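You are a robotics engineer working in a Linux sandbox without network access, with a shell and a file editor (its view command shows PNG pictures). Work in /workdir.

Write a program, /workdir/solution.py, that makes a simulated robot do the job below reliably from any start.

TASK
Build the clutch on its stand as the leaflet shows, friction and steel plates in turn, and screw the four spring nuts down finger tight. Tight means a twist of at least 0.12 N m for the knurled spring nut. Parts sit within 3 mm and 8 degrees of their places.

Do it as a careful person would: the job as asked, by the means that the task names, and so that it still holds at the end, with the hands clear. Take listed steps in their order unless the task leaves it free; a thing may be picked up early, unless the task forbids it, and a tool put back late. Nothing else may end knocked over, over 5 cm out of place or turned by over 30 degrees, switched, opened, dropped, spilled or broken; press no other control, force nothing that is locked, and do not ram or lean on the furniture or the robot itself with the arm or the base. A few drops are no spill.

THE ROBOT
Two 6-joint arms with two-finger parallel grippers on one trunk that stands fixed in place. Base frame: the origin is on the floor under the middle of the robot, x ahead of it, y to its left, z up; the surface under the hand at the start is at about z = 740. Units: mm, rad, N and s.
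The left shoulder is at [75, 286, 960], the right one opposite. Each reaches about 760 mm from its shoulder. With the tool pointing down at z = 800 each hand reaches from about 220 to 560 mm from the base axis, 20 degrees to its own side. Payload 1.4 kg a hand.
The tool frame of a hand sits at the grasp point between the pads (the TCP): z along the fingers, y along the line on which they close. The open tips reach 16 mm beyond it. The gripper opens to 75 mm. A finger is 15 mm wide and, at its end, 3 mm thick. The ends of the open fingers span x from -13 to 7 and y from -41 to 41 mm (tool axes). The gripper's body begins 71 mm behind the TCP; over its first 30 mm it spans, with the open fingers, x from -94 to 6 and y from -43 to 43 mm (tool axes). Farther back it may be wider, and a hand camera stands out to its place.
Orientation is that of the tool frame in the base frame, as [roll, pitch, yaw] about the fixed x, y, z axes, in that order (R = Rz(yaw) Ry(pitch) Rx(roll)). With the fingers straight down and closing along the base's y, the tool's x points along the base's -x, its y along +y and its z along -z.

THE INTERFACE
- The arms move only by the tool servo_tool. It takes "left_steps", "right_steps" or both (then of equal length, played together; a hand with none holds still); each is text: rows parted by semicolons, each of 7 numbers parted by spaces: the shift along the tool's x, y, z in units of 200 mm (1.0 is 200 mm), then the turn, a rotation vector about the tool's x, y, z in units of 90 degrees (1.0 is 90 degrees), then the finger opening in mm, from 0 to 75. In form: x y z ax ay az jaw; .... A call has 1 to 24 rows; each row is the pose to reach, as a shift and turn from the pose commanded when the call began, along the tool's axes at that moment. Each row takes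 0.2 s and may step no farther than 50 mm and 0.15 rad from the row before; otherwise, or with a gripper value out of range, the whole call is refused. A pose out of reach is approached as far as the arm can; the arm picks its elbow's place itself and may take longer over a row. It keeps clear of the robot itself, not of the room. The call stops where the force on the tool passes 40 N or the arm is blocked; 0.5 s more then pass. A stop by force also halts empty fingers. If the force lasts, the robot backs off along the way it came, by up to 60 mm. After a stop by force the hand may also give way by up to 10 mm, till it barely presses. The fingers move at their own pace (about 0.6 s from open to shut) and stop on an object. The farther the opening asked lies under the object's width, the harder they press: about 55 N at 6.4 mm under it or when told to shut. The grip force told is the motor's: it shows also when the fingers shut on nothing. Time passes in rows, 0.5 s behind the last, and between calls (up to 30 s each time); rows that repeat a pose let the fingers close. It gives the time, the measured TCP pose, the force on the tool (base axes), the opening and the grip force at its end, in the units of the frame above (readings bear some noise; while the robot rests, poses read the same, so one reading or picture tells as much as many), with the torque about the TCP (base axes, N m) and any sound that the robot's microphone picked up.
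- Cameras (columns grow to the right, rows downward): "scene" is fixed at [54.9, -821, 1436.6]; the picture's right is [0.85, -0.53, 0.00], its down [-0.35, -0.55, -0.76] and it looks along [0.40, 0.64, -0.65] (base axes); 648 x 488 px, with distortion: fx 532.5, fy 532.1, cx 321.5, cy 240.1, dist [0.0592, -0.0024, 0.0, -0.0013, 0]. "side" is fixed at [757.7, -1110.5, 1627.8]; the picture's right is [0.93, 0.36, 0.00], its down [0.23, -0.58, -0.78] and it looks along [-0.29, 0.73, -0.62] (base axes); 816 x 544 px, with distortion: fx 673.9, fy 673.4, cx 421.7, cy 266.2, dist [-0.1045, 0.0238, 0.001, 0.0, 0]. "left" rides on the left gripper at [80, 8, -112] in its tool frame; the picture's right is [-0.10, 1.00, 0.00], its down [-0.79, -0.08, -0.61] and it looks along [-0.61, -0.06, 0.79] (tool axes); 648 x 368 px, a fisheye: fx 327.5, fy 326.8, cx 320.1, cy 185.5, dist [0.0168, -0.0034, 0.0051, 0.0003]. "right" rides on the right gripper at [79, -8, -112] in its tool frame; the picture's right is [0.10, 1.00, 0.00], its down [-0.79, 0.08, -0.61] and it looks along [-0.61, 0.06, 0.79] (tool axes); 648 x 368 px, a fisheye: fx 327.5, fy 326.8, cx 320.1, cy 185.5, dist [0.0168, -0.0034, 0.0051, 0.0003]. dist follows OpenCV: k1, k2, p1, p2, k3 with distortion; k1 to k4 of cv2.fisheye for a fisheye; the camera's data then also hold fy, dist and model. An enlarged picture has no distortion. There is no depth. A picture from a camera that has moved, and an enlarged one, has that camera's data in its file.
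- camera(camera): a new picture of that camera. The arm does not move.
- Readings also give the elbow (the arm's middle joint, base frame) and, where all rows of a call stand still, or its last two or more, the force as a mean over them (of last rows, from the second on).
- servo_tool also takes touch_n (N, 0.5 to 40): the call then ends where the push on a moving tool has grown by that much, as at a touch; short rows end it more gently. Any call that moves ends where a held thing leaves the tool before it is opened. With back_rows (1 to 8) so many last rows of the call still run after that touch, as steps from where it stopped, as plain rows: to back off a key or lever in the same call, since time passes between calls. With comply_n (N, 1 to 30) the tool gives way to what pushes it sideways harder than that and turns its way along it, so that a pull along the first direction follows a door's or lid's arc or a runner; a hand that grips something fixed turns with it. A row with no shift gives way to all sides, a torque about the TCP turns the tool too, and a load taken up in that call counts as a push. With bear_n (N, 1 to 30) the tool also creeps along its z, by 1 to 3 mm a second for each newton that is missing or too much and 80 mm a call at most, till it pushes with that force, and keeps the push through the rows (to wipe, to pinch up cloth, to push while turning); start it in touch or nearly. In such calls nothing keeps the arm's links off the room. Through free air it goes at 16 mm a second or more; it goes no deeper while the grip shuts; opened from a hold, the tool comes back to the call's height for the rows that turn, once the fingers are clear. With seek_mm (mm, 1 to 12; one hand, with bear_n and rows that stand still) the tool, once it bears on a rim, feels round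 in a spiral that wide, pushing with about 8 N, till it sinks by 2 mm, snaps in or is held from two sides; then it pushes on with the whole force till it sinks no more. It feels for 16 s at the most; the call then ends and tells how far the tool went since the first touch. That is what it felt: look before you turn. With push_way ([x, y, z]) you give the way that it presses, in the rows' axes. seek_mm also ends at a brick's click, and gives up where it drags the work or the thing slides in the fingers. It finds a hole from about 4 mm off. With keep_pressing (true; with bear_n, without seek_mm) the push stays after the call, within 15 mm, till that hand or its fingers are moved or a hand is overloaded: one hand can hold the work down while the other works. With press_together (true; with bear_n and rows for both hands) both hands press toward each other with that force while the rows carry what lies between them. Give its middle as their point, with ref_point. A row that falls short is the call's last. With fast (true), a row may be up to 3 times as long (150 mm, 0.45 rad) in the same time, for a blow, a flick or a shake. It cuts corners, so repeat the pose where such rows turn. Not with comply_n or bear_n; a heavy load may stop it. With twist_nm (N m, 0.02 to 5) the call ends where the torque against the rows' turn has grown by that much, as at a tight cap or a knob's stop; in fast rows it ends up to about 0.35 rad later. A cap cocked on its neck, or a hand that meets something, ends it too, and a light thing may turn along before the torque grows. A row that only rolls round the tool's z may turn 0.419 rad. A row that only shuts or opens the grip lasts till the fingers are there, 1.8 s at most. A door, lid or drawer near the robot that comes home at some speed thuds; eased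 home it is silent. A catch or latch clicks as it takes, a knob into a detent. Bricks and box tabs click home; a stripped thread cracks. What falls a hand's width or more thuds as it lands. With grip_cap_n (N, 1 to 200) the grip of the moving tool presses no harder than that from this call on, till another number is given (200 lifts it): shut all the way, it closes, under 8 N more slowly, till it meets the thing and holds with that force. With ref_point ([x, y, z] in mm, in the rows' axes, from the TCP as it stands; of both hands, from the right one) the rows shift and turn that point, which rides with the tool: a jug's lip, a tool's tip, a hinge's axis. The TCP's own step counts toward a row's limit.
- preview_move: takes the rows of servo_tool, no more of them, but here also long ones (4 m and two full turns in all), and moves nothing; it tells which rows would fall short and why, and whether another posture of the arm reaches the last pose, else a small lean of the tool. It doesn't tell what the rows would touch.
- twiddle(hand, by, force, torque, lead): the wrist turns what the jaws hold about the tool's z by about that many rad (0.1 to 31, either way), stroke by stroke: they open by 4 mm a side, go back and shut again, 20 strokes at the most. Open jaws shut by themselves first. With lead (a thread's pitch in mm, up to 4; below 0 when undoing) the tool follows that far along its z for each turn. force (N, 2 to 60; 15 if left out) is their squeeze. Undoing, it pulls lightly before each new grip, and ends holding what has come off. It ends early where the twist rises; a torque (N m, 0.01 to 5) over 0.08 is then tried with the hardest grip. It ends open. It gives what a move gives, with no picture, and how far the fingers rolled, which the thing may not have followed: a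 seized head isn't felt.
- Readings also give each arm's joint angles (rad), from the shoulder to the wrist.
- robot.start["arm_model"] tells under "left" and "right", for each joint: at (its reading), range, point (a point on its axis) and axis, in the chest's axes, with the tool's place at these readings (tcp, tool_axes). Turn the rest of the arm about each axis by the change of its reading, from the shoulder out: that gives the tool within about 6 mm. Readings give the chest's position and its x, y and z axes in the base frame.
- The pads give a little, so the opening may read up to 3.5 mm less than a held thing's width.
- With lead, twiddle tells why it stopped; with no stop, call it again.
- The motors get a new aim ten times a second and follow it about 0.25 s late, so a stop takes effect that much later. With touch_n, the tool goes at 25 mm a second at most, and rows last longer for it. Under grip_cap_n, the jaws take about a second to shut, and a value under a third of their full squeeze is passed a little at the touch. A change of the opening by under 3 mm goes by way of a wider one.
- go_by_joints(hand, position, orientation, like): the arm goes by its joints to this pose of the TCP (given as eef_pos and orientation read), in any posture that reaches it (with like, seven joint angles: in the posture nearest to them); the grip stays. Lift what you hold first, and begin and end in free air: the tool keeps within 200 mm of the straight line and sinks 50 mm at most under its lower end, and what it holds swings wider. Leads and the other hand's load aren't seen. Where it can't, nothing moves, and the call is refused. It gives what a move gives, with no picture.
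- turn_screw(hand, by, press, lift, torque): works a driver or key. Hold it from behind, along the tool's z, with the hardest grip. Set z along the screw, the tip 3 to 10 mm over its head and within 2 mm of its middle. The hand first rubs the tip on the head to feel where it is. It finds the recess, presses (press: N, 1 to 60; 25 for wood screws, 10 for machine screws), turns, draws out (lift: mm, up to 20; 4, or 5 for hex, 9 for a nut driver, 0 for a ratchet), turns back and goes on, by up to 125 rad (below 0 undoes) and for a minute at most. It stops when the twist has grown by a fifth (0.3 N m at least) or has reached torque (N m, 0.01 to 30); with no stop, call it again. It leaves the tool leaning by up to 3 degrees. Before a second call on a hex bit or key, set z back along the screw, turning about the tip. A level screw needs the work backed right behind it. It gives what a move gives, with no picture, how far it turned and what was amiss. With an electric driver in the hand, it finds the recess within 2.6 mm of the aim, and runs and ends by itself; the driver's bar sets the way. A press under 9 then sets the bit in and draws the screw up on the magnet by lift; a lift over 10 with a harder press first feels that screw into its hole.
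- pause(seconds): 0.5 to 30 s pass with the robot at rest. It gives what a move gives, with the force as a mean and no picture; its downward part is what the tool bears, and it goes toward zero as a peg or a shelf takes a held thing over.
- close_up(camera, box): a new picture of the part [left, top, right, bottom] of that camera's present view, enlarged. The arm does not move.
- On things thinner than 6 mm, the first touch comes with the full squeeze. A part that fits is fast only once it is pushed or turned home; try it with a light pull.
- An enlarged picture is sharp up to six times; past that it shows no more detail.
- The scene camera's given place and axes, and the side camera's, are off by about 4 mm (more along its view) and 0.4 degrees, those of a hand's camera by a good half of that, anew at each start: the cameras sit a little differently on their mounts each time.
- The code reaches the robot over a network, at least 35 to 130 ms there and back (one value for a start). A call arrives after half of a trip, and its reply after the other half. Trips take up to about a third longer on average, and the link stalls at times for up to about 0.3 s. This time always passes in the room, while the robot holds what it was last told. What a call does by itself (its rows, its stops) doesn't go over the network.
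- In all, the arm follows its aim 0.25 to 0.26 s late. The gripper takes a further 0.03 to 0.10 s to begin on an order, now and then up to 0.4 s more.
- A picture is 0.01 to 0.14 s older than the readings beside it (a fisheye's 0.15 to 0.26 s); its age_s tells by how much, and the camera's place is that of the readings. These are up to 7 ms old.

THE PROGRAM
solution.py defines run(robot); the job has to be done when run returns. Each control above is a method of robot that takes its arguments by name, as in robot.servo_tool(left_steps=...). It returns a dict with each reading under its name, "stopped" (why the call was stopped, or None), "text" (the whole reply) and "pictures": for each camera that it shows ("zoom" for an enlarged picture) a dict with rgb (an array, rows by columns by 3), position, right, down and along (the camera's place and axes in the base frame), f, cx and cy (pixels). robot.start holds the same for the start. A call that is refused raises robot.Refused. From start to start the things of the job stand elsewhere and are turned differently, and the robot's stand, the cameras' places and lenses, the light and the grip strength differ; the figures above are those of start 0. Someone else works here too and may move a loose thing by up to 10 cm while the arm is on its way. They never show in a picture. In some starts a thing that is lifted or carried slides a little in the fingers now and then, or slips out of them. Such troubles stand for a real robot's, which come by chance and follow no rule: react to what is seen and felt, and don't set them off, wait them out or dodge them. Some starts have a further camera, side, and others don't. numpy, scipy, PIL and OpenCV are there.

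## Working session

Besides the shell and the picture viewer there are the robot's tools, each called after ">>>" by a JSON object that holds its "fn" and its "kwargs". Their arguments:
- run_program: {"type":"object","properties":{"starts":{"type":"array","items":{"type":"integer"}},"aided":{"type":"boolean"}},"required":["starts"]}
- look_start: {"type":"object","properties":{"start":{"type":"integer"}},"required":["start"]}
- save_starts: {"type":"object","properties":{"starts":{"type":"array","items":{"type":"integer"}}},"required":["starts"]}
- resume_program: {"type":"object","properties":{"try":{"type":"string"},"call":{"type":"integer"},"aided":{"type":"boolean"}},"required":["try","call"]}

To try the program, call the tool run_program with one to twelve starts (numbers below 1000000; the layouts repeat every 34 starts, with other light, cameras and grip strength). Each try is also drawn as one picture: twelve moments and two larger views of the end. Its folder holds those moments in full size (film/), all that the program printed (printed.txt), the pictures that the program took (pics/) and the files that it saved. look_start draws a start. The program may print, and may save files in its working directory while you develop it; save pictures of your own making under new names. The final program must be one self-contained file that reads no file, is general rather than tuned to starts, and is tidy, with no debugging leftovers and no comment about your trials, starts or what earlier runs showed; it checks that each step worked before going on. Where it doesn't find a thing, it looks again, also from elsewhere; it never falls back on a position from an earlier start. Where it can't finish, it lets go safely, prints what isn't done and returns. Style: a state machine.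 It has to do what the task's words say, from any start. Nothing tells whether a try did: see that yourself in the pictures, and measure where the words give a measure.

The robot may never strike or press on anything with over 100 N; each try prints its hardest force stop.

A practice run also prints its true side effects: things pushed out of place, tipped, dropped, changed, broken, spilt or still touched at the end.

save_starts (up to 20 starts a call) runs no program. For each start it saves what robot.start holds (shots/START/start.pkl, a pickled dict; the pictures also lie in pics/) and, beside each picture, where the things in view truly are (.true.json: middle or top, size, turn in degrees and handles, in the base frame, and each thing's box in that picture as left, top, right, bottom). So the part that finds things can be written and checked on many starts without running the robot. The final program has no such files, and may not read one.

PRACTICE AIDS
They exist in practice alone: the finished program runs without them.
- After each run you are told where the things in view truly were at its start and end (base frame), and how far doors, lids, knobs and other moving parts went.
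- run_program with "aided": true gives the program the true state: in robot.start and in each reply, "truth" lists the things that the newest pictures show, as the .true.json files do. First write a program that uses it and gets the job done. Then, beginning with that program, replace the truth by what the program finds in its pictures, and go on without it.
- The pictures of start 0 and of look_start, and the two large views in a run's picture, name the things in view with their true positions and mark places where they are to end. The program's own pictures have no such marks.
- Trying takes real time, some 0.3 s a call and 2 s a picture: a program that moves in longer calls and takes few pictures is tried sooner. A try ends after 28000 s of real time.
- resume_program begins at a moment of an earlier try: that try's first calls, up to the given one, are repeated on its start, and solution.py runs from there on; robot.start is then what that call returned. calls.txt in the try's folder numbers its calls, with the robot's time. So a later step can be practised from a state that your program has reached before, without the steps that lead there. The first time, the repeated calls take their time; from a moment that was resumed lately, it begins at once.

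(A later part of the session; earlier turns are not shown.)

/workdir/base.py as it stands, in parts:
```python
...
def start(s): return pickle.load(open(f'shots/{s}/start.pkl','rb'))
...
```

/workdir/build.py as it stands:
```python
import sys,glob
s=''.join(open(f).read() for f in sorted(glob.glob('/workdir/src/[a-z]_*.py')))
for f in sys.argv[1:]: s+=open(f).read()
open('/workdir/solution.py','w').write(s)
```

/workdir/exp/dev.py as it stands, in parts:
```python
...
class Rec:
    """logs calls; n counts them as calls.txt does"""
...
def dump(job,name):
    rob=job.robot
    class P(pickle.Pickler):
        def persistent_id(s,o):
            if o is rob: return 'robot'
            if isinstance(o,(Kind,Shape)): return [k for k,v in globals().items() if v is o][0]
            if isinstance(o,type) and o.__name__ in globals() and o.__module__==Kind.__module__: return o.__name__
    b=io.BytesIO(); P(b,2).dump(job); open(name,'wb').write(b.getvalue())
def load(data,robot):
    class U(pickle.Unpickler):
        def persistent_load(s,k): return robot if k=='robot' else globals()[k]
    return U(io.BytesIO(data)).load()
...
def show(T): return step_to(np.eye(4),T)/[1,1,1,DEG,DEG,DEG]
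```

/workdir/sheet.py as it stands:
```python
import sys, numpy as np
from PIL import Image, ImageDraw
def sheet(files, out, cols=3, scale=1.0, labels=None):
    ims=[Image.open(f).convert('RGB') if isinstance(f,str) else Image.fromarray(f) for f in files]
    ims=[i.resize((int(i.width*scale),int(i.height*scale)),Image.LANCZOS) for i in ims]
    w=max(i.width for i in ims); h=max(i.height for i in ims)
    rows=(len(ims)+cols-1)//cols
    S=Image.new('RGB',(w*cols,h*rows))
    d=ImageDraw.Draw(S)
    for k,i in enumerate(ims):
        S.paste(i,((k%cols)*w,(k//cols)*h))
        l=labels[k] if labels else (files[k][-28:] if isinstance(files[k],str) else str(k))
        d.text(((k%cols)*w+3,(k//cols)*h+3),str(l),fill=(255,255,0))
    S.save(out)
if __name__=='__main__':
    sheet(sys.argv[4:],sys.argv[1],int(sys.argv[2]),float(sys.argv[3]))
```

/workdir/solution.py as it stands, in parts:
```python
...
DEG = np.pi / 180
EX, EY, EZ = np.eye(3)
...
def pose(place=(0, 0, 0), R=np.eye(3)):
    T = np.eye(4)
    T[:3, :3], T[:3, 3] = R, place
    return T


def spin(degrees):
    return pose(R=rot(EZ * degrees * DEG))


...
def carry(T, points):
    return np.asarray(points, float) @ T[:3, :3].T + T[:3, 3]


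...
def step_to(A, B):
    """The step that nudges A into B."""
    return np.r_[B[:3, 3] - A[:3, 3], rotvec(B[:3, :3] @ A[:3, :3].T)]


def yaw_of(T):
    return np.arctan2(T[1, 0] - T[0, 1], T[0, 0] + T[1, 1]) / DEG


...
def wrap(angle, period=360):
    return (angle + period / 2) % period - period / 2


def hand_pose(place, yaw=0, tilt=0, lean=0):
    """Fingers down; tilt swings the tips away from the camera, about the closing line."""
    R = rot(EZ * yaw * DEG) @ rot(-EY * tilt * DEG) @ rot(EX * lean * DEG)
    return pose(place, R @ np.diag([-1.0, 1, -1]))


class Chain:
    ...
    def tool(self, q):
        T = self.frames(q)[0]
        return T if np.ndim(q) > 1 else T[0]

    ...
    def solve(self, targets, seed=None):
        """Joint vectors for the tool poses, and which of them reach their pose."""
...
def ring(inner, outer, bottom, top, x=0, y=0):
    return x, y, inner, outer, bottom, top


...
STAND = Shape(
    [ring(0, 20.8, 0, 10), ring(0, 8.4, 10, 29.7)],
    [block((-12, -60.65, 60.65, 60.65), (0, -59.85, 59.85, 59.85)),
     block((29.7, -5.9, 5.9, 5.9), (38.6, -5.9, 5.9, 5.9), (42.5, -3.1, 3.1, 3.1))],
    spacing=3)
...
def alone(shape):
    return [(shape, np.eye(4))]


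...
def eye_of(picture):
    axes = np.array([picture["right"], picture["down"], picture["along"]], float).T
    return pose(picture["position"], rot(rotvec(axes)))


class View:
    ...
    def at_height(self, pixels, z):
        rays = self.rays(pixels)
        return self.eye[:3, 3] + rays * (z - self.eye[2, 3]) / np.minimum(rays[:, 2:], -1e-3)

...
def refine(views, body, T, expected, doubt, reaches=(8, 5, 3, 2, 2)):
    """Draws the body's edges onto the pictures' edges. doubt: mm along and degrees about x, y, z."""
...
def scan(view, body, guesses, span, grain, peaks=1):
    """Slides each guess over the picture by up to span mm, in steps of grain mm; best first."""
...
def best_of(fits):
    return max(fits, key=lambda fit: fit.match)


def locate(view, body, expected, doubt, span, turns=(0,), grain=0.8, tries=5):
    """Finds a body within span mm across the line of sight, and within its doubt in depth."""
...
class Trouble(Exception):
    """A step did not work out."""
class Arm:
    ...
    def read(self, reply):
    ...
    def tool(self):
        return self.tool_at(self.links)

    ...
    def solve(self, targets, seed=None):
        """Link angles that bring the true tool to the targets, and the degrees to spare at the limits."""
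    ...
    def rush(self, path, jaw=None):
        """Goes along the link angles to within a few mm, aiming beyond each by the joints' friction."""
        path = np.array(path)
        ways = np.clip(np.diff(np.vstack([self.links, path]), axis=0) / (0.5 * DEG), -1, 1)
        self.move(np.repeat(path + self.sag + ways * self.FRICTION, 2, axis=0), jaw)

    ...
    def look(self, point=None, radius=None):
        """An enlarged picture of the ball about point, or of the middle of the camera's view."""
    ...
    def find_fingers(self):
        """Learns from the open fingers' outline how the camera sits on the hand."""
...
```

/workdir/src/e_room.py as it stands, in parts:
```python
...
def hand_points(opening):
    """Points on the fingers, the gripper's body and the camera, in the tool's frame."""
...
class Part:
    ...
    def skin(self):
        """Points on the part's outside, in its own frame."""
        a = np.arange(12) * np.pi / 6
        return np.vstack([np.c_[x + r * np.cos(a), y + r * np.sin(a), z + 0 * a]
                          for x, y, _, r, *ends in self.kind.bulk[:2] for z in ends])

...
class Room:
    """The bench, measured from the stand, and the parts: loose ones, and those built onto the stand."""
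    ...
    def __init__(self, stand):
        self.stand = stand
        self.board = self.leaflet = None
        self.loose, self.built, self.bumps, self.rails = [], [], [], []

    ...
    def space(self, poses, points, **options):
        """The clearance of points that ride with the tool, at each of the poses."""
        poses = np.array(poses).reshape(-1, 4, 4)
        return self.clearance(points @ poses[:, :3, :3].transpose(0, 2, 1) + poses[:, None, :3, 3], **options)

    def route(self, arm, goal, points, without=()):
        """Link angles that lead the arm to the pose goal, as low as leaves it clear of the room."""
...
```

>>> {"fn": "resume_program", "kwargs": {"try": "027_start0", "call": 422, "aided": true}}

```text
start 0: the program ran to its end; ended at 864 s after 69 calls; force stops 0; side effects: cl nut is still touched; cl spring is still touched; picture: runs/029_start0/film.png
truly, at the start (base frame, mm): bronze bush middle [540.0, -20.0, 759.0], turned -179.0 degrees; clutch basket middle [357.0, 105.0, 764.0], turned -90.0 degrees; thrust washer middle [313.0, 2.0, 758.0], turned -90.0 degrees; clutch hub middle [295.0, -331.0, 776.0], turned 158.0 degrees; friction plate middle [513.0, 105.0, 758.0], turned -90.0 degrees; steel plate middle [513.0, -470.0, 758.0], turned -90.0 degrees; friction plate middle [513.0, 250.0, 758.0], turned -90.0 degrees; steel plate middle [357.0, -470.0, 758.0], turned -90.0 degrees; friction plate middle [357.0, 250.0, 758.0], turned -90.0 degrees; pressure plate middle [542.0, -334.0, 759.0], turned 31.0 degrees; release bearing middle [247.0, -58.0, 744.0], turned 67.0 degrees; clutch spring middle [240.0, 56.0, 750.0], turned -15.0 degrees; clutch spring middle [434.0, -346.0, 760.0], turned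 -107.0 degrees; clutch spring middle [416.0, -311.0, 760.0], turned -122.0 degrees; clutch spring middle [437.0, -245.0, 760.0], turned 157.0 degrees; lifter pin middle [418.0, -388.0, 760.0], turned 16.0 degrees
truly, at the end (base frame, mm): clutch basket middle [496.0, -110.0, 790.0], turned -123.0 degrees; clutch hub middle [496.0, -111.0, 812.0], turned 86.0 degrees; friction plate middle [496.0, -110.0, 790.0], turned -169.0 degrees; friction plate middle [496.0, -111.0, 799.0], turned -169.0 degrees; friction plate middle [496.0, -111.0, 795.0], turned -169.0 degrees; pressure plate middle [496.0, -111.0, 809.0], turned -3.0 degrees; release bearing middle [496.0, -111.0, 817.0], turned -133.0 degrees; clutch spring middle [240.0, 56.0, 750.0], turned -15.0 degrees; clutch spring middle [432.0, -347.0, 760.0], turned -106.0 degrees; clutch spring middle [478.0, -91.0, 818.0], turned -140.0 degrees; clutch spring middle [434.0, -246.0, 760.0], turned 158.0 degrees; lifter pin middle [417.0, -390.0, 760.0], turned 17.0 degrees; knurled spring nut middle [256.0, -242.0, 745.0], turned -11.0 degrees; knurled spring nut middle [478.0, -91.0, 833.0], turned 60.0 degrees; knurled spring nut middle [261.0, 91.0, 748.0], turned 88.0 degrees; knurled spring nut middle [262.0, -480.0, 748.0], turned -91.0 degrees
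-53 open 15.3 sq 16 F [ 2.8  1.1 -0.1] tz 0.05 lag 0.35 []
     [([478.0, -91.0, 835.0], -5.0, 0)]
s10 None t 761 pos [ 0.07  1.8  -7.45] yaw -52 open 15.3 sq 15 F [2.4 2.5 0.6] tz 0.06 lag 0.65 []
s11 None t 767 pos [ 0.06  1.3  -6.63] yaw -52 open 15.3 sq 16 F [1.4 0.8 1.2] tz 0.00 lag 0.72 []
     [([478.0, -91.0, 834.0], 77.0, 0)]
s12 None t 772 pos [ 0.07  1.44 -9.44] yaw -52 open 15.4 sq 12 F [ 4.1  0.4 -0.3] tz -0.02 lag 0.35 []
s13 None t 778 pos [ 0.11  1.91 -8.26] yaw -53 open 15.4 sq 11 F [1.9 0.7 0.5] tz -0.02 lag 0.00 []
     [([478.0, -91.0, 833.0], 160.0, 0)]
s14 None t 783 pos [ 2.07  1.01 -9.38] yaw -53 open 15.5 sq 15 F [2.4 0.4 0.2] tz 0.04 lag 0.40 []
s15 None t 788 pos [ 2.68  0.26 -8.24] yaw -52 open 15.4 sq 15 F [2.  0.6 0.3] tz 0.03 lag 0.83 []
     [([478.0, -91.0, 833.0], 72.0, 0)]
s16 None t 794 pos [ 2.18  0.6  -8.26] yaw -52 open 15.4 sq 14 F [2.  0.9 1. ] tz 0.09 lag 0.61 []
s17 None t 799 pos [ 2.73  0.04 -9.85] yaw -52 open 15.4 sq 13 F [ 2.3  0.6 -0.8] tz 0.09 lag 0.73 []
     [([478.0, -91.0, 833.0], 67.0, 0)]
s18 None t 805 pos [ 2.35  0.57 -7.69] yaw -52 open 15.4 sq 13 F [2.4 0.7 0.2] tz 0.10 lag 0.77 []
s19 None t 810 pos [ 2.33  0.53 -7.48] yaw -52 open 15.0 sq 14 F [3.  1.1 0.6] tz 0.05 lag 0.95 []
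     [([478.0, -91.0, 833.0], 65.0, 0)]
s20 None t 815 pos [ 2.18  0.28 -9.77] yaw -52 open 15.0 sq 13 F [ 1.9  0.7 -0.8] tz 0.05 lag 0.75 []
s21 None t 821 pos [ 2.15  0.42 -9.27] yaw -52 open 15.1 sq 13 F [2.5 0.8 0.2] tz 0.06 lag 0.71 []
     [([479.0, -91.0, 833.0], 64.0, 0)]
s22 None t 826 pos [ 2.2   0.47 -9.18] yaw -52 open 15.0 sq 13 F [2.5 1.  0.6] tz 0.03 lag 0.96 []
s23 None t 831 pos [ 2.27 -0.1  -8.96] yaw -53 open 15.0 sq 13 F [2.7 1.4 0.2] tz 0.07 lag 0.37 []
     [([478.0, -91.0, 833.0], 63.0, 0)]
s24 None t 837 pos [ 2.23  0.42 -9.58] yaw -52 open 15.0 sq 13 F [ 1.2  0.9 -0.4] tz 0.08 lag 0.77 []
s25 None t 842 pos [ 2.58  0.19 -9.36] yaw -52 open 15.0 sq 13 F [3.3 1.3 1. ] tz 0.07 lag 0.54 []
     [([478.0, -91.0, 833.0], 62.0, 0)]
s26 None t 848 pos [ 2.71 -0.23 -9.34] yaw -52 open 15.0 sq 13 F [0.2 0.9 1. ] tz 0.06 lag 0.48 []
s27 None t 853 pos [ 2.12  0.49 -9.98] yaw -52 open 15.0 sq 13 F [ 2.8 -0.1  0.7] tz 0.05 lag 0.66 []
     [([478.0, -91.0, 833.0], 61.0, 0)]
s28 None t 858 pos [ 2.41  0.55 -7.89] yaw -52 open 15.0 sq 13 F [ 1.9 -0.2  1. ] tz 0.05 lag 0.78 []
s29 None t 864 pos [ 2.47  0.15 -8.07] yaw -52 open 15.0 sq 13 F [3.5 0.6 0.5] tz 0.04 lag 0.52 []
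     [([478.0, -91.0, 833.0], 60.0, 0)]
```

```bash
cd /workdir; grep -v "align m\|site m\|rush" runs/029_start0/printed.txt | cut -c1-200 | head -48
```

```text
15 spring nut right yaw 45 tilt -0 call 422
  see m=0.33 [-2.11  0.24 -2.58  0.13  0.23 -0.07]
  hover m=0.33 [-0.42  1.18 -0.42  0.    0.18  0.  ]
  down [1.32 0.34 0.11] [-0.48] shut [0.78 0.34 0.46] 14.8 43.6
  lift [-1.07 -0.8  -1.01] [-1.2 -1.7 -0.4]
  hand m=0.36 [-0.33 -0.32  0.09 -0.09  0.58 -0.01]
  hand m=0.36 [ 0.03 -0.2   0.3  -0.01 -0.09  0.  ]
    miss [0.17 1.38 0.03 0.05 0.19 0.24] gap 4.6 [([478.0, -91.0, 849.0], 77.0, 1)]
    miss [-0.44 -0.59  0.03 -0.03  0.24 -0.04] gap 6.0 [([478.0, -93.0, 851.0], 77.0, 1)]
    dip 8.3 gap 6.0 [-3.7 -1.2  2.5]
  dipped m=0.33 [-0.67 -0.35 -0.65 -0.12 -0.04  0.01]
    h 70.3 [([477.0, -93.0, 843.0], 77.0, 1)]
None
first t 702 pos [ 1.01  0.38 -1.37] yaw -52 open 15.1 sq 14 F [0.7 0.4 0.4] tz 0.03 lag 0.55 []
     [([477.0, -91.0, 839.0], -63.0, 1)]
s0 None t 708 pos [ 0.43  1.24 -2.42] yaw -52 open 15.6 sq 12 F [2.  1.  0.3] tz 0.03 lag 0.46 []
s1 None t 713 pos [ 0.04  1.66 -3.94] yaw -52 open 15.2 sq 10 F [ 1.  -0.3 -0.5] tz 0.04 lag 0.45 []
     [([478.0, -91.0, 838.0], 19.0, 1)]
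s2 None t 718 pos [ 0.01  1.64 -4.25] yaw -52 open 15.2 sq 11 F [ 1.7  1.  -0.2] tz 0.01 lag 0.54 []
s3 None t 724 pos [ 0.01  1.41 -3.94] yaw -52 open 15.2 sq 11 F [ 3.2  1.7 -0.2] tz 0.03 lag 0.39 []
     [([478.0, -92.0, 837.0], 104.0, 0)]
s4 None t 729 pos [-0.48  1.7  -5.96] yaw -53 open 15.2 sq 10 F [-0.6  0.8 -0.7] tz 0.02 lag 0.30 []
s5 None t 734 pos [ 0.01  1.99 -5.56] yaw -53 open 15.3 sq 11 F [ 0.6  1.1 -0.4] tz 0.04 lag 0.14 []
     [([478.0, -91.0, 836.0], -174.0, 0)]
s6 None t 740 pos [ 0.63  0.84 -6.3 ] yaw -52 open 15.4 sq 11 F [2.5 0.5 0.9] tz 0.01 lag 0.52 []
s7 None t 745 pos [ 0.39  1.26 -6.71] yaw -53 open 15.4 sq 11 F [ 1.9  0.9 -0.1] tz 0.05 lag 0.27 []
     [([478.0, -91.0, 836.0], -89.0, 1)]
s8 None t 750 pos [-0.77  1.31 -7.94] yaw -53 open 15.3 sq 16 F [-1.8  0.1  0. ] tz 0.03 lag 0.32 []
s9 None t 756 pos [ 0.27  1.3  -7.12] yaw -53 open 15.3 sq 16 F [ 2.8  1.1 -0.1] tz 0.05 lag 0.35 []
     [([478.0, -91.0, 835.0], -5.0, 0)]
s10 None t 761 pos [ 0.07  1.8  -7.45] yaw -52 open 15.3 sq 15 F [2.4 2.5 0.6] tz 0.06 lag 0.65 []
s11 None t 767 pos [ 0.06  1.3  -6.63] yaw -52 open 15.3 sq 16 F [1.4 0.8 1.2] tz 0.00 lag 0.72 []
     [([478.0, -91.0, 834.0], 77.0, 0)]
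s12 None t 772 pos [ 0.07  1.44 -9.44] yaw -52 open 15.4 sq 12 F [ 4.1  0.4 -0.3] tz -0.02 lag 0.35 []
s13 None t 778 pos [ 0.11  1.91 -8.26] yaw -53 open 15.4 sq 11 F [1.9 0.7 0.5] tz -0.02 lag 0.00 []
     [([478.0, -91.0, 833.0], 160.0, 0)]
s14 None t 783 pos [ 2.07  1.01 -9.38] yaw -53 open 15.5 sq 15 F [2.4 0.4 0.2] tz 0.04 lag 0.40 []
s15 None t 788 pos [ 2.68  0.26 -8.24] yaw -52 open 15.4 sq 15 F [2.  0.6 0.3] tz 0.03 lag 0.83 []
     [([478.0, -91.0, 833.0], 72.0, 0)]
s16 None t 794 pos [ 2.18  0.6  -8.26] yaw -52 open 15.4 sq 14 F [2.  0.9 1. ] tz 0.09 lag 0.61 []
s17 None t 799 pos [ 2.73  0.04 -9.85] yaw -52 open 15.4 sq 13 F [ 2.3  0.6 -0.8] tz 0.09 lag 0.73 []
     [([478.0, -91.0, 833.0], 67.0, 0)]
s18 None t 805 pos [ 2.35  0.57 -7.69] yaw -52 open 15.4 sq 13 F [2.4 0.7 0.2] tz 0.10 lag 0.77 []
s19 None t 810 pos [ 2.33  0.53 -7.48] yaw -52 open 15.0 sq 14 F [3.  1.1 0.6] tz 0.05 lag 0.95 []
     [([478.0, -91.0, 833.0], 65.0, 0)]
s20 None t 815 pos [ 2.18  0.28 -9.77] yaw -52 open 15.0 sq 13 F [ 1.9  0.7 -0.8] tz 0.05 lag 0.75 []
s21 None t 821 pos [ 2.15  0.42 -9.27] yaw -52 open 15.1 sq 13 F [2.5 0.8 0.2] tz 0.06 lag 0.71 []
     [([479.0, -91.0, 833.0], 64.0, 0)]
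```

```bash
cd /workdir; cat exp/g1.py | tail -50; cat base.py tr.py; ls -la runs/009_start5/*.pkl; ls shots/0 shots/0/pics
```

```text
        park(b)
        az=np.degrees(np.arctan2(S[1,3]-a.chain.points[0,1],S[0,3]-60))
        for yaw,tilt,lean in ((0,10,0),(-35,20,10),(35,20,-10),(0,-10,0),(-50,0,-15),(50,0,15),(0,35,0)):
            if not go(a,[hand_pose(S[:3,3],az+yaw*k,tilt+dt,lean*k)@pose([-x,0,-z]) for dt in(0,10,20) for k in (1,.6) for x,z in ((-40,135),(-60,190))]): continue
            v=snap(a,'cal',point=S[:3,3]+[0,0,10],radius=125 if len([o for o in obs if o[0]==a.side])<2 else 100)
            c=scan(v,alone(STAND),[S@spin(y) for y in (-6,0,6)],70,3)[0]
            f=refine([v],alone(STAND),c.T,c.T,[20,20,20,5,5,5],(24,16,10,6,3,2,2))
            if f.match>0.3: obs.append((a.side,a.links,inv(v.eye)@f.T)); S,x=calibrate(arms,obs,S)
            else: print('bad',a.side,f.match)
        ys=(340,110) if a is L else (-120,-360,-600)
        for k,y in enumerate(ys):
            for x in (270,430,590)[::(-1)**k]:
                if go(a,[hand_pose([x,y,750],yaw,t)@pose([30,0,-h]) for h in (250,210) for t in (0,15,-15,30) for yaw in (0,np.degrees(np.arctan2(y-a.chain.points[0,1],x-60)))]):
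                    snap(a,'survey',box=[140,0,507,367])
                else: print('no survey',x,y)
    print('S',S[:3,3],x if 0 else '',R.offsets/DEG,L.offsets/DEG,R.shift,L.shift)
    things=[(t['name'],np.array(t['centre']),max(t['size']),t) for t in TR]
    for d in [d for d in D if d['tag']=='survey']:
        v=View(d['pic'],d['eye']); m=(v.rgb[...,2]>1.6*v.rgb[...,0]+15).astype(np.uint8)
        nl,lab,st,ce=cv2.connectedComponentsWithStats(m)
        for k in range(1,nl):
            p=v.at_height(ce[k],756)[0]
            if st[k,4]>100 and p[0]<S[0,3]+150 and all(norm(p-t[1])>25 for t in things if t[0]=='nut'): things.append(('nut',p,16,None))
    now=R; seen={}
    for name,c,size,t in sorted(things,key=lambda t:t[1][1]):
        seen[name]=seen.get(name,0)+1
        if name in('friction plate','steel plate','clutch spring') and seen[name]>2 and not t['tilt']: continue
        a=L if c[1]>0 else R
        if a is not now: park(now); now=a
        az=np.degrees(np.arctan2(c[1]-a.chain.points[0,1],c[0]-60)); up=75 if size>60 else 55
        for tilts,dy in (((35,25,15,0),-15),((0,-15,10,20,45),25)):
            if c[0]>S[0,3]+50: tilts=(30,40)
            if c[0]>S[0,3]+120: up=75
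            Ts=[hand_pose(c+[0,0,up],az+dy*k,tl) for tl in tilts for k in (1,0)]
            q,ok=a.solve(Ts)
            if not ok.any(): continue
            if norm(a.tool[:2,3]-c[:2])>60 and a.tool[2,3]<860: go(a,[raised(a.tool,60),raised(a.tool,40)])
            if norm(a.tool[:2,3]-c[:2])>60: go(a,[raised(Ts[ok.argmax()],h) for h in (60,40)])
            a.travel(q[ok.argmax()]); snap(a,name,point=c,radius=size*0.6+22,t=t,c=c)
    go(now,[raised(now.tool,80),raised(now.tool,50)]); park(L)
    pickle.dump(dict(D=D,S=S,truth=TR,cal={a.side:(a.offsets,a.shift,a.mount) for a in arms},model=robot.start['arm_model']),open('g1.pkl','wb'))
    if robot.start['pictures']['scene']['position'][2]<0: return
    a=R; rng=np.random.default_rng(0); B=hand_pose(S[:3,3]+[-20,0,130],20,35); go(a,[B]); E=[]
    for i in range(8):
        T=nudged(B,np.r_[rng.normal(0,2,3),rng.normal(0,.01,3)]); e=[]
        for k in range(3):
            a.settle(T,raised(T,-20),1); e.append(step_to(T,a.tool)[:3])
        q0=a.links; g=a.angles_for([raised(T,-h) for h in (5,10,15,20,20)]); a.send(a.aim+g-a.angles_for([T])[0])
        print(*e,'down',step_to(raised(T,-20),a.tool)/[1,1,1,DEG,DEG,DEG],(a.aim-a.q)/DEG)
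        a.travel(a.angles_for([B])[0])
import pickle, json, numpy as np, cv2
from scipy.spatial.transform import Rotation as Rot
np.set_printoptions(precision=2,suppress=True,linewidth=180)
def start(s): return pickle.load(open(f'shots/{s}/start.pkl','rb'))
def loadpic(f):
    p=json.load(open(f[:-4]+'.json')); p['rgb']=cv2.imread(f)[:,:,::-1].copy(); return p
def camR(p): return np.array([p['right'],p['down'],p['along']],float).T
def ray(p,uv):
    uv=np.asarray(uv,float).reshape(-1,1,2)
    K=np.array([[p['f'],0,p['cx']],[0,p.get('fy',p['f']),p['cy']],[0,0,1.]])
    if p.get('model')=='fisheye': n=cv2.fisheye.undistortPoints(uv,K,np.array(p['dist'],float))
    else: n=cv2.undistortPoints(uv,K,np.array(p.get('dist',[0,0,0,0,0]),float))
    d=np.c_[n.reshape(-1,2),np.ones(len(n))]@camR(p).T
    return d/np.linalg.norm(d,axis=1,keepdims=True)
def onplane(p,uv,z):
    d=ray(p,uv); o=np.array(p['position'],float)
    return o+d*((z-o[2])/d[:,2:3])
import json,glob,sys
def truth(s):
    T={}
    for f in sorted(glob.glob(f'shots/{s}/pics/*.true.json')):
        for t in json.load(open(f))['things']:
            T[(t['name'],tuple(t['centre']))]=t
    return list(T.values())
if __name__=='__main__':
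    for s in range(34):
        T=truth(s)
        print('---',s)
        print('; '.join(f"{t['name'].replace('clutch ','')[:6]} {int(t['centre'][0])},{int(t['centre'][1])},{int(t['centre'][2])} y{int(t['yaw'])}"+(f" TILT{t['tilt']}" if t['tilt'] else '') for t in sorted(T,key=lambda t:t['name'])))
-rw-r--r-- 1 agent agent 75642070 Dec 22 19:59 runs/009_start5/g1.pkl
shots/0:
pics
start.pkl

shots/0/pics:
000_left.json
000_left.png
000_left.true.json
000_right.json
000_right.png
000_right.true.json
000_scene.json
000_scene.png
000_scene.true.json
000_side.json
000_side.png
000_side.true.json
```

```bash
cd /workdir; python3 - <<'E'
from lib import *
d=pickle.load(open('runs/009_start5/g1.pkl','rb'))
ims=[x['pic']['rgb'] for x in d['D'] if x['tag']=='survey']
sheet(ims,'v/a.png',5,0.46)
sheet([f'shots/{n}/pics/000_scene.png' for n in (1,7,10,16,20,25,29,3,13)],'v/b.png',3,0.75)
for n in (0,1,7,16,25):
    s=pickle.load(open(f'shots/{n}/start.pkl','rb')); print(n,np.array(s['pictures']['scene']['position']),np.array(s['pictures']['scene']['along']),s['chest position'],s['left_eef_pos'],s['right_eef_pos'])
E
```

```text
0 [  54.9 -821.  1436.6] [ 0.4   0.64 -0.65] [-0.0, 0.2, 960.1] [264.1, 65.2, 971.4] [290.2, -165.0, 1022.5]
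1 [  47.4 -891.6 1143. ] [ 0.53  0.78 -0.33] [-0.1, 0.0, 960.0] [343.8, 191.0, 971.0] [280.4, -436.1, 1020.1]
7 [ 163.7 -251.7 1830.7] [ 0.29  0.12 -0.95] [0.1, -0.1, 960.0] [303.6, 139.5, 1013.3] [269.3, -452.8, 968.1]
16 [ 190.8 -535.4 1663. ] [ 0.23  0.53 -0.82] [-0.1, 0.0, 960.1] [291.8, 160.5, 1005.8] [265.8, -462.7, 969.2]
25 [ 173.2 -241.6 1834.5] [ 0.2   0.2  -0.96] [0.1, -0.1, 960.1] [335.4, 208.3, 971.3] [278.0, -439.9, 970.0]
```

View /workdir/v/a.png

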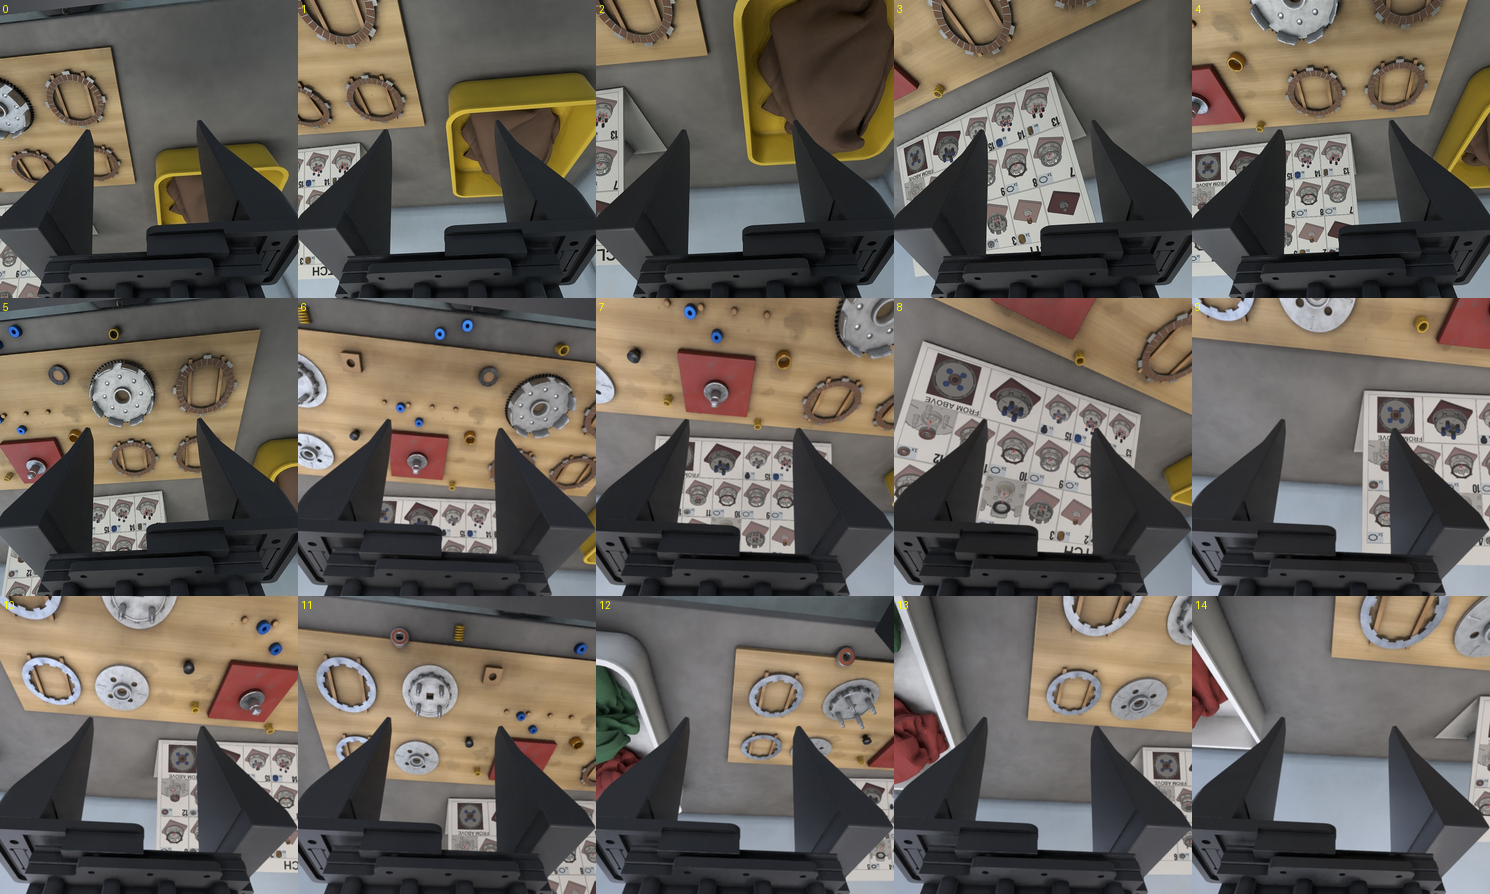

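View /workdir/v/b.png

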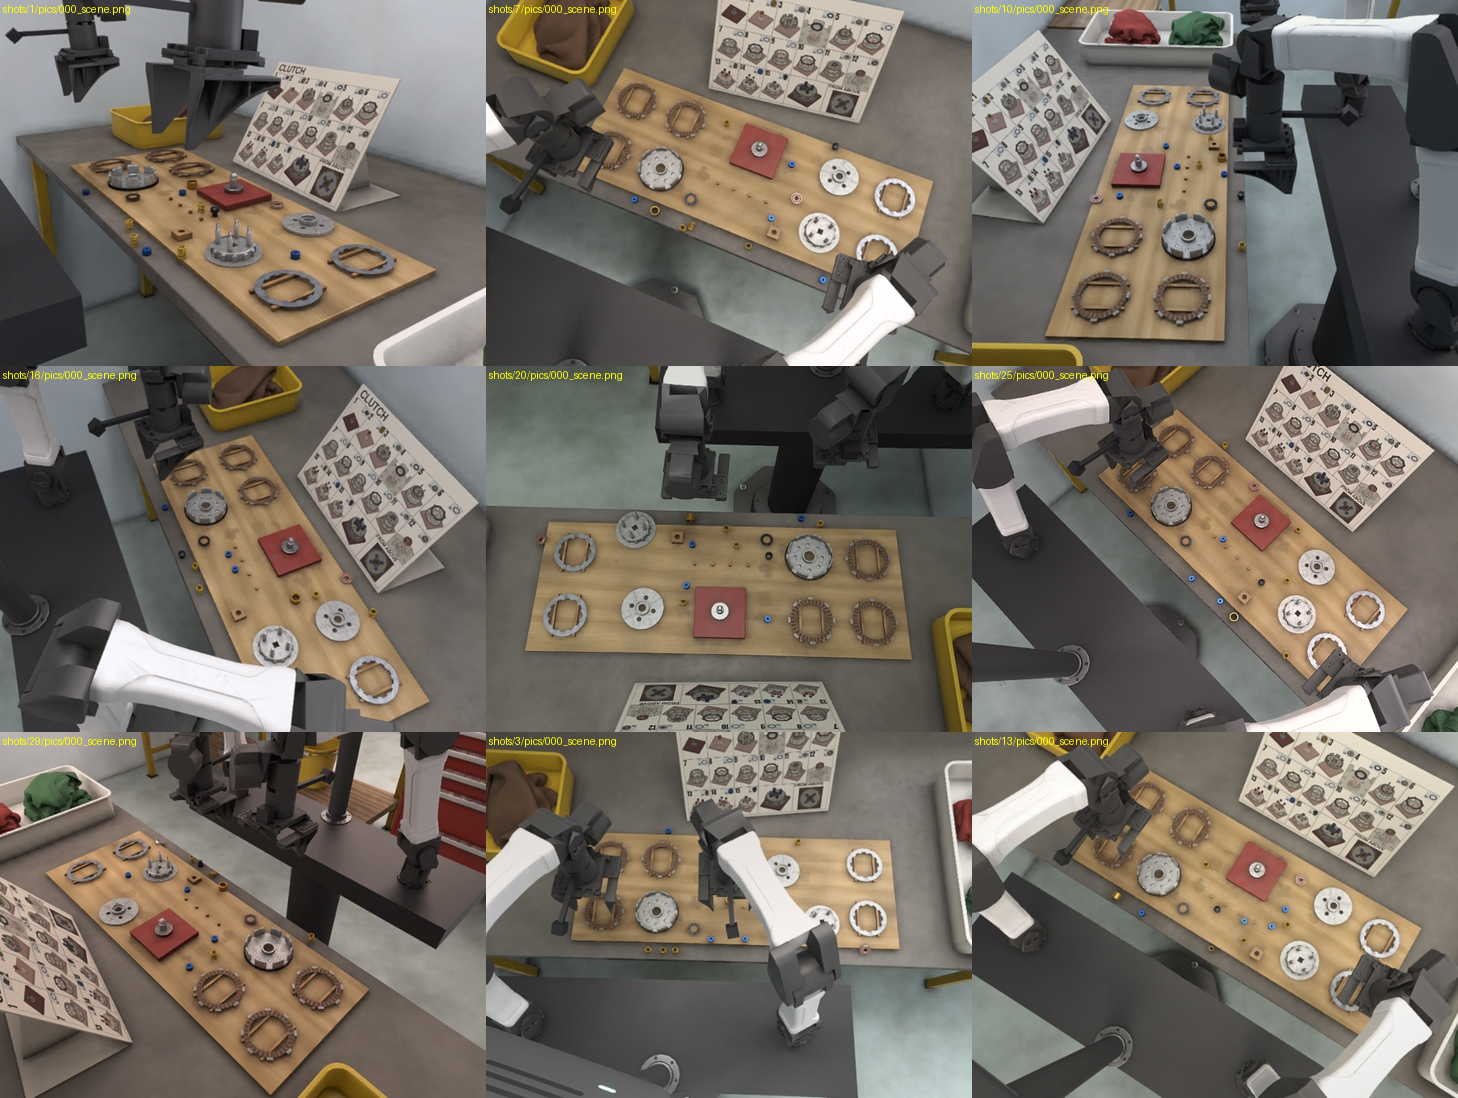

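```bash
cd /workdir; cat > src/g_rig.py <<'E'


# ---------------------------------------------------------------------------
# The two arms in the room: getting about, and learning how the arms sit.
# ---------------------------------------------------------------------------

class Rig:
    SIGHT = np.array([-np.sin(22 * DEG), 0, np.cos(22 * DEG)])  # the camera's clearest way past the fingertips

    def __init__(self, robot):
        self.robot = robot
        self.arms = self.right, self.left = Arm(robot, "right"), Arm(robot, "left")
        self.arm = self.left
        self.room = Room(pose((480, 0, 766)))
        self.held = self.hold = None
        self.sightings = []

    def points(self, jaw=None):
        """Points on the hand and on what it holds."""
        points = hand_points(max(jaw or 0, self.arm.opening))
        return np.vstack([points, carry(self.hold, self.held.skin())]) if self.held else points

    def go(self, goal, jaw=None):
        self.arm.rush(self.room.route(self.arm, goal, self.points(jaw)), jaw)

    def use(self, arm):
        """Changes to that arm, and parks the other one at its side."""
        if arm is not self.arm:
            side = 1 if self.arm is self.left else -1
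            self.go(hand_pose((200, 560 * side, 1000), 60 * side))
            self.arm = arm

    def first_clear(self, poses, jaw=None, needed=10):
        for T in np.array(poses)[self.arm.solve(poses)[1] > 0]:
            if self.room.space(T, self.points(jaw))[0] > needed:
                return T
        raise Trouble("no clear pose within reach")

    def face(self, point, distance, yaw=None, tilt=5, jaw=None):
        """Brings the camera to look at a point from that far, about as yaw and tilt say."""
        bearing = self.arm.bearing(point)
        yaw = bearing if yaw is None else yaw
        stances = [(far, share, more) for far in (1, 1.15, 0.88, 1.35) for share in (0, 0.3, 0.6, 1)
                   for more in (0, 10, -10, 20, -20, 30, 40) if -30 < tilt + more < 50]
        stances.sort(key=lambda s: 6 * abs(s[0] - 1) + 1.5 * s[1] + abs(s[2]) / 20)
        self.go(self.first_clear([
            hand_pose(point, yaw + share * wrap(bearing - yaw), tilt + more)
            @ pose(-self.arm.mount[:3, 3] - far * distance * self.SIGHT) for far, share, more in stances], jaw), jaw)

    def find_stand(self):
        """Looks over the bench for the stand's red base."""
        for x, y in ((480, 0), (480, -220), (480, 220), (330, -110), (330, 110), (620, 0)):
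            self.face(np.array([x, y, 766.0]), 380)
            view = self.arm.look()
            red = view.rgb[..., 0] > 1.55 * view.rgb[..., 1:].max(2) + 5
            _, _, boxes, centres = cv2.connectedComponentsWithStats(red.astype(np.uint8))
            for k in np.argsort(-boxes[1:, 4])[:2] + 1:
                guess = pose(view.at_height(centres[k], 766)[0])
                fit = locate(view, alone(STAND), guess, [30, 30, 12, 6, 6, 20], 30, range(-40, 50, 10), 2.5, 8)
                if fit.match > 0.3 and fit.count > 150:
                    self.room.stand = pose(fit.T[:3, 3]) @ spin(wrap(yaw_of(fit.T), 90))
                    return
        raise Trouble("the stand is not to be seen")

    def calibrate(self):
        """Views the stand from several postures, to learn how far the links lie from their readings."""
        arm, count = self.arm, 0
        stances = (0, 10, 0), (-35, 20, 10), (35, 20, -10), (0, -10, 0), (-50, 0, -15), (50, 0, 15), (0, 35, 0)
        for yaw, tilt, lean in stances:
            stand = self.room.stand
            poses = np.array([hand_pose(stand[:3, 3], arm.bearing(stand[:3, 3]) + yaw * k, tilt + more, lean * k)
                              @ pose((x, 0, -z)) for more in (0, 10, 20) for k in (1, 0.6)
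                              for x, z in ((40, 135), (60, 190))])
            q, spare = arm.solve(poses)
            if spare.max() <= 0:
                continue
            arm.rush([q[np.argmax(spare > 0)]])
            view = arm.look(stand[:3, 3] + 10 * EZ, 125 if count < 2 else 100)
            rough = scan(view, alone(STAND), [stand @ spin(a) for a in (-6, 0, 6)], 70, 3, 2)[:3]
            fit = best_of(refine([view], alone(STAND), f.T, f.T, [20, 20, 20, 5, 5, 5], (24, 16, 10, 6, 3, 2, 2))
                          for f in rough)
            if fit.match > 0.3:
                count += 1
                self.sightings.append((arm, arm.links, inv(view.eye) @ fit.T))
                self.adjust()
        if count < 3:
            raise Trouble("the %s camera does not see the stand well" % arm.side)

    def adjust(self):
        """Chooses the arms' errors and the stand's place so that all sightings of it agree."""
        def residuals(x):
            stand, errors = pose(x[18:21]) @ spin(x[21]), []
            for arm, links, seen in self.sightings:
                own = x[:9] if arm is self.right else x[9:18]
                T = pose(own[6:]) @ arm.chain.tool(links + own[:6] * DEG) @ arm.mount @ seen
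                errors.append(step_to(stand, T) / ([2] * 3 + [0.4 * DEG] * 3))
            return np.r_[np.ravel(errors), x[:18] / np.tile([1, 1, 1, 4, 4, 4, 3, 3, 3], 2)]

        first = [np.r_[arm.offsets / DEG, arm.shift] for arm in self.arms]
        x = least_squares(residuals, np.r_[first[0], first[1], self.room.stand[:3, 3], yaw_of(self.room.stand)],
                          loss="soft_l1").x
        for arm, own in zip(self.arms, (x[:9], x[9:18])):
            arm.offsets, arm.shift = own[:6] * DEG, own[6:]
        self.room.stand = pose(x[18:21]) @ spin(x[21])
E
python3 - <<'E'
p='/workdir/src/e_room.py'; s=open(p).read()
s=s.replace("        self.board = self.leaflet = None\n","        self.board, self.leaflet = np.array([150.0, 800, -900, 900]), 800.0\n")
open(p,'w').write(s)
E
cat > exp/k1.py <<'E'


def run(robot):
    robot=Rec(robot); g=Rig(robot); D=[]; TR={}; t0=time.time()
    def snap(tag,*a,**kw):
        v=g.arm.look(*a); p=robot.last['pictures']['zoom']
        for t in robot.truth: TR[(t['name'],tuple(np.round(np.array(t['centre'])/8)))]=t
        D.append(dict(tag=tag,png=cv2.imencode('.png',p['rgb'])[1],f=v.f,cx=v.centre[0],cy=v.centre[1],eye=v.eye,true_eye=eye_of(p),tool=g.arm.tool,opening=g.arm.opening,side=g.arm.side,**kw)); return v
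    print([a.find_fingers() for a in g.arms])
    g.arm=g.right; g.use(g.left); g.find_stand(); print('found',show(g.room.stand),robot.n)
    for arm,ys in ((g.left,(400,190)),(g.right,(0,-230,-460))):
        g.use(arm); g.calibrate(); S=g.room.stand[:3,3]; g.room.leaflet=S[0]+150
        for k,y in enumerate(ys):
            for x in (-215,10)[::(-1)**k]:
                g.face(S+[x,y,-16],370,0,0); snap('survey')
    print(show(g.room.stand),len(g.sightings),[np.r_[a.offsets/DEG,a.shift] for a in g.arms],robot.n,robot.t,time.time()-t0)
    T=list(TR.values()); w=[t for t in T if t['name']=='thrust washer'][0]['centre']
    S0=np.array([w[0]+187,w[1]-112,766.]); off=g.room.stand[:3,3]-S0; print('off',off)
    for t in T:
        if max(t['size'])>60: g.room.bumps.append(ring(0,58,0,t['foot_top_z'][1]+off[2],*(t['centre']+off)[:2]))
    odd=sorted([t for t in T if max(t['size'])<60],key=lambda t:-(t['tilt']>5)*2-(t['centre'][2]<754)-(t['name'][0] in 'lbr'))[:8]
    for t in sorted(odd,key=lambda t:t['centre'][1]):
        c=t['centre']+off
        try:
            g.use(g.left if c[1]>30 else g.right); g.face(c,200,jaw=40); snap('close',c,60,t=t)
        except Trouble as e: print('no look',t['name'],c,e)
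    pickle.dump(dict(D=D,S=g.room.stand,off=off,truth=T),open('k1.pkl','wb')); print(robot.n,robot.t,time.time()-t0)
E
python3 build.py exp/dev.py exp/k1.py; python3 -c "
import runpy; runpy.run_path('solution.py')"
```

```text
(no output)
```

>>> {"fn": "run_program", "kwargs": {"starts": [7], "aided": true}}

```text
start 7: the program ran to its end; ended at 74 s after 64 calls; force stops 0; side effects: none; picture: runs/030_start7/film.png
truly, at the start (base frame, mm): bronze bush middle [352.0, 23.0, 749.0], turned 13.0 degrees; clutch basket middle [457.0, 55.0, 764.0], turned -90.0 degrees; thrust washer middle [413.0, -48.0, 758.0], turned -90.0 degrees; clutch hub middle [457.0, -375.0, 776.0], turned -90.0 degrees; friction plate middle [613.0, 55.0, 758.0], turned -90.0 degrees; steel plate middle [613.0, -520.0, 758.0], turned -90.0 degrees; friction plate middle [613.0, 200.0, 758.0], turned -90.0 degrees; steel plate middle [457.0, -520.0, 758.0], turned -90.0 degrees; friction plate middle [457.0, 200.0, 758.0], turned -90.0 degrees; pressure plate middle [613.0, -375.0, 759.0], turned -90.0 degrees; release bearing middle [517.0, -294.0, 754.0], turned 17.0 degrees; clutch spring middle [641.0, -52.0, 760.0], turned -85.0 degrees; clutch spring middle [353.0, -75.0, 747.0], turned -91.0 degrees; clutch spring middle [339.0, -59.0, 750.0], turned -54.0 degrees; clutch spring middle [359.0, -226.0, 750.0], turned -142.0 degrees; lifter pin middle [686.0, -340.0, 760.0], turned -110.0 degrees
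truly, at the end (base frame, mm): bronze bush middle [352.0, 23.0, 749.0], turned 13.0 degrees; clutch basket middle [457.0, 55.0, 764.0], turned -90.0 degrees; thrust washer middle [413.0, -48.0, 758.0], turned -90.0 degrees; clutch hub middle [457.0, -375.0, 776.0], turned -90.0 degrees; friction plate middle [613.0, 55.0, 758.0], turned -90.0 degrees; steel plate middle [613.0, -520.0, 758.0], turned -90.0 degrees; friction plate middle [613.0, 200.0, 758.0], turned -90.0 degrees; steel plate middle [457.0, -520.0, 758.0], turned -90.0 degrees; friction plate middle [457.0, 200.0, 758.0], turned -90.0 degrees; pressure plate middle [613.0, -375.0, 759.0], turned -90.0 degrees; release bearing middle [517.0, -294.0, 754.0], turned 17.0 degrees; clutch spring middle [641.0, -52.0, 760.0], turned -85.0 degrees; clutch spring middle [353.0, -75.0, 747.0], turned -91.0 degrees; clutch spring middle [339.0, -59.0, 750.0], turned -54.0 degrees; clutch spring middle [359.0, -226.0, 750.0], turned -142.0 degrees; lifter pin middle [686.0, -340.0, 760.0], turned -110.0 degrees
[True, True]
found [ 587.9 -127.3  763.1    0.     0.     5.6] 5
[ 607.3 -168.8  763.8    0.     0.    -0.9] 11 [array([-0.6, -0.3,  0.6, -1. ,  0.8, -1.6,  1.1,  0.2,  0.3]), array([ 1. ,  0.1,  0. , -2.9,  0.7, -2.5, -1.1, -0.2, -0.3])] 48 57.9 61.45130920410156
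off [ 7.3 -8.8 -2.2]
64 73.6 80.94652032852173
```

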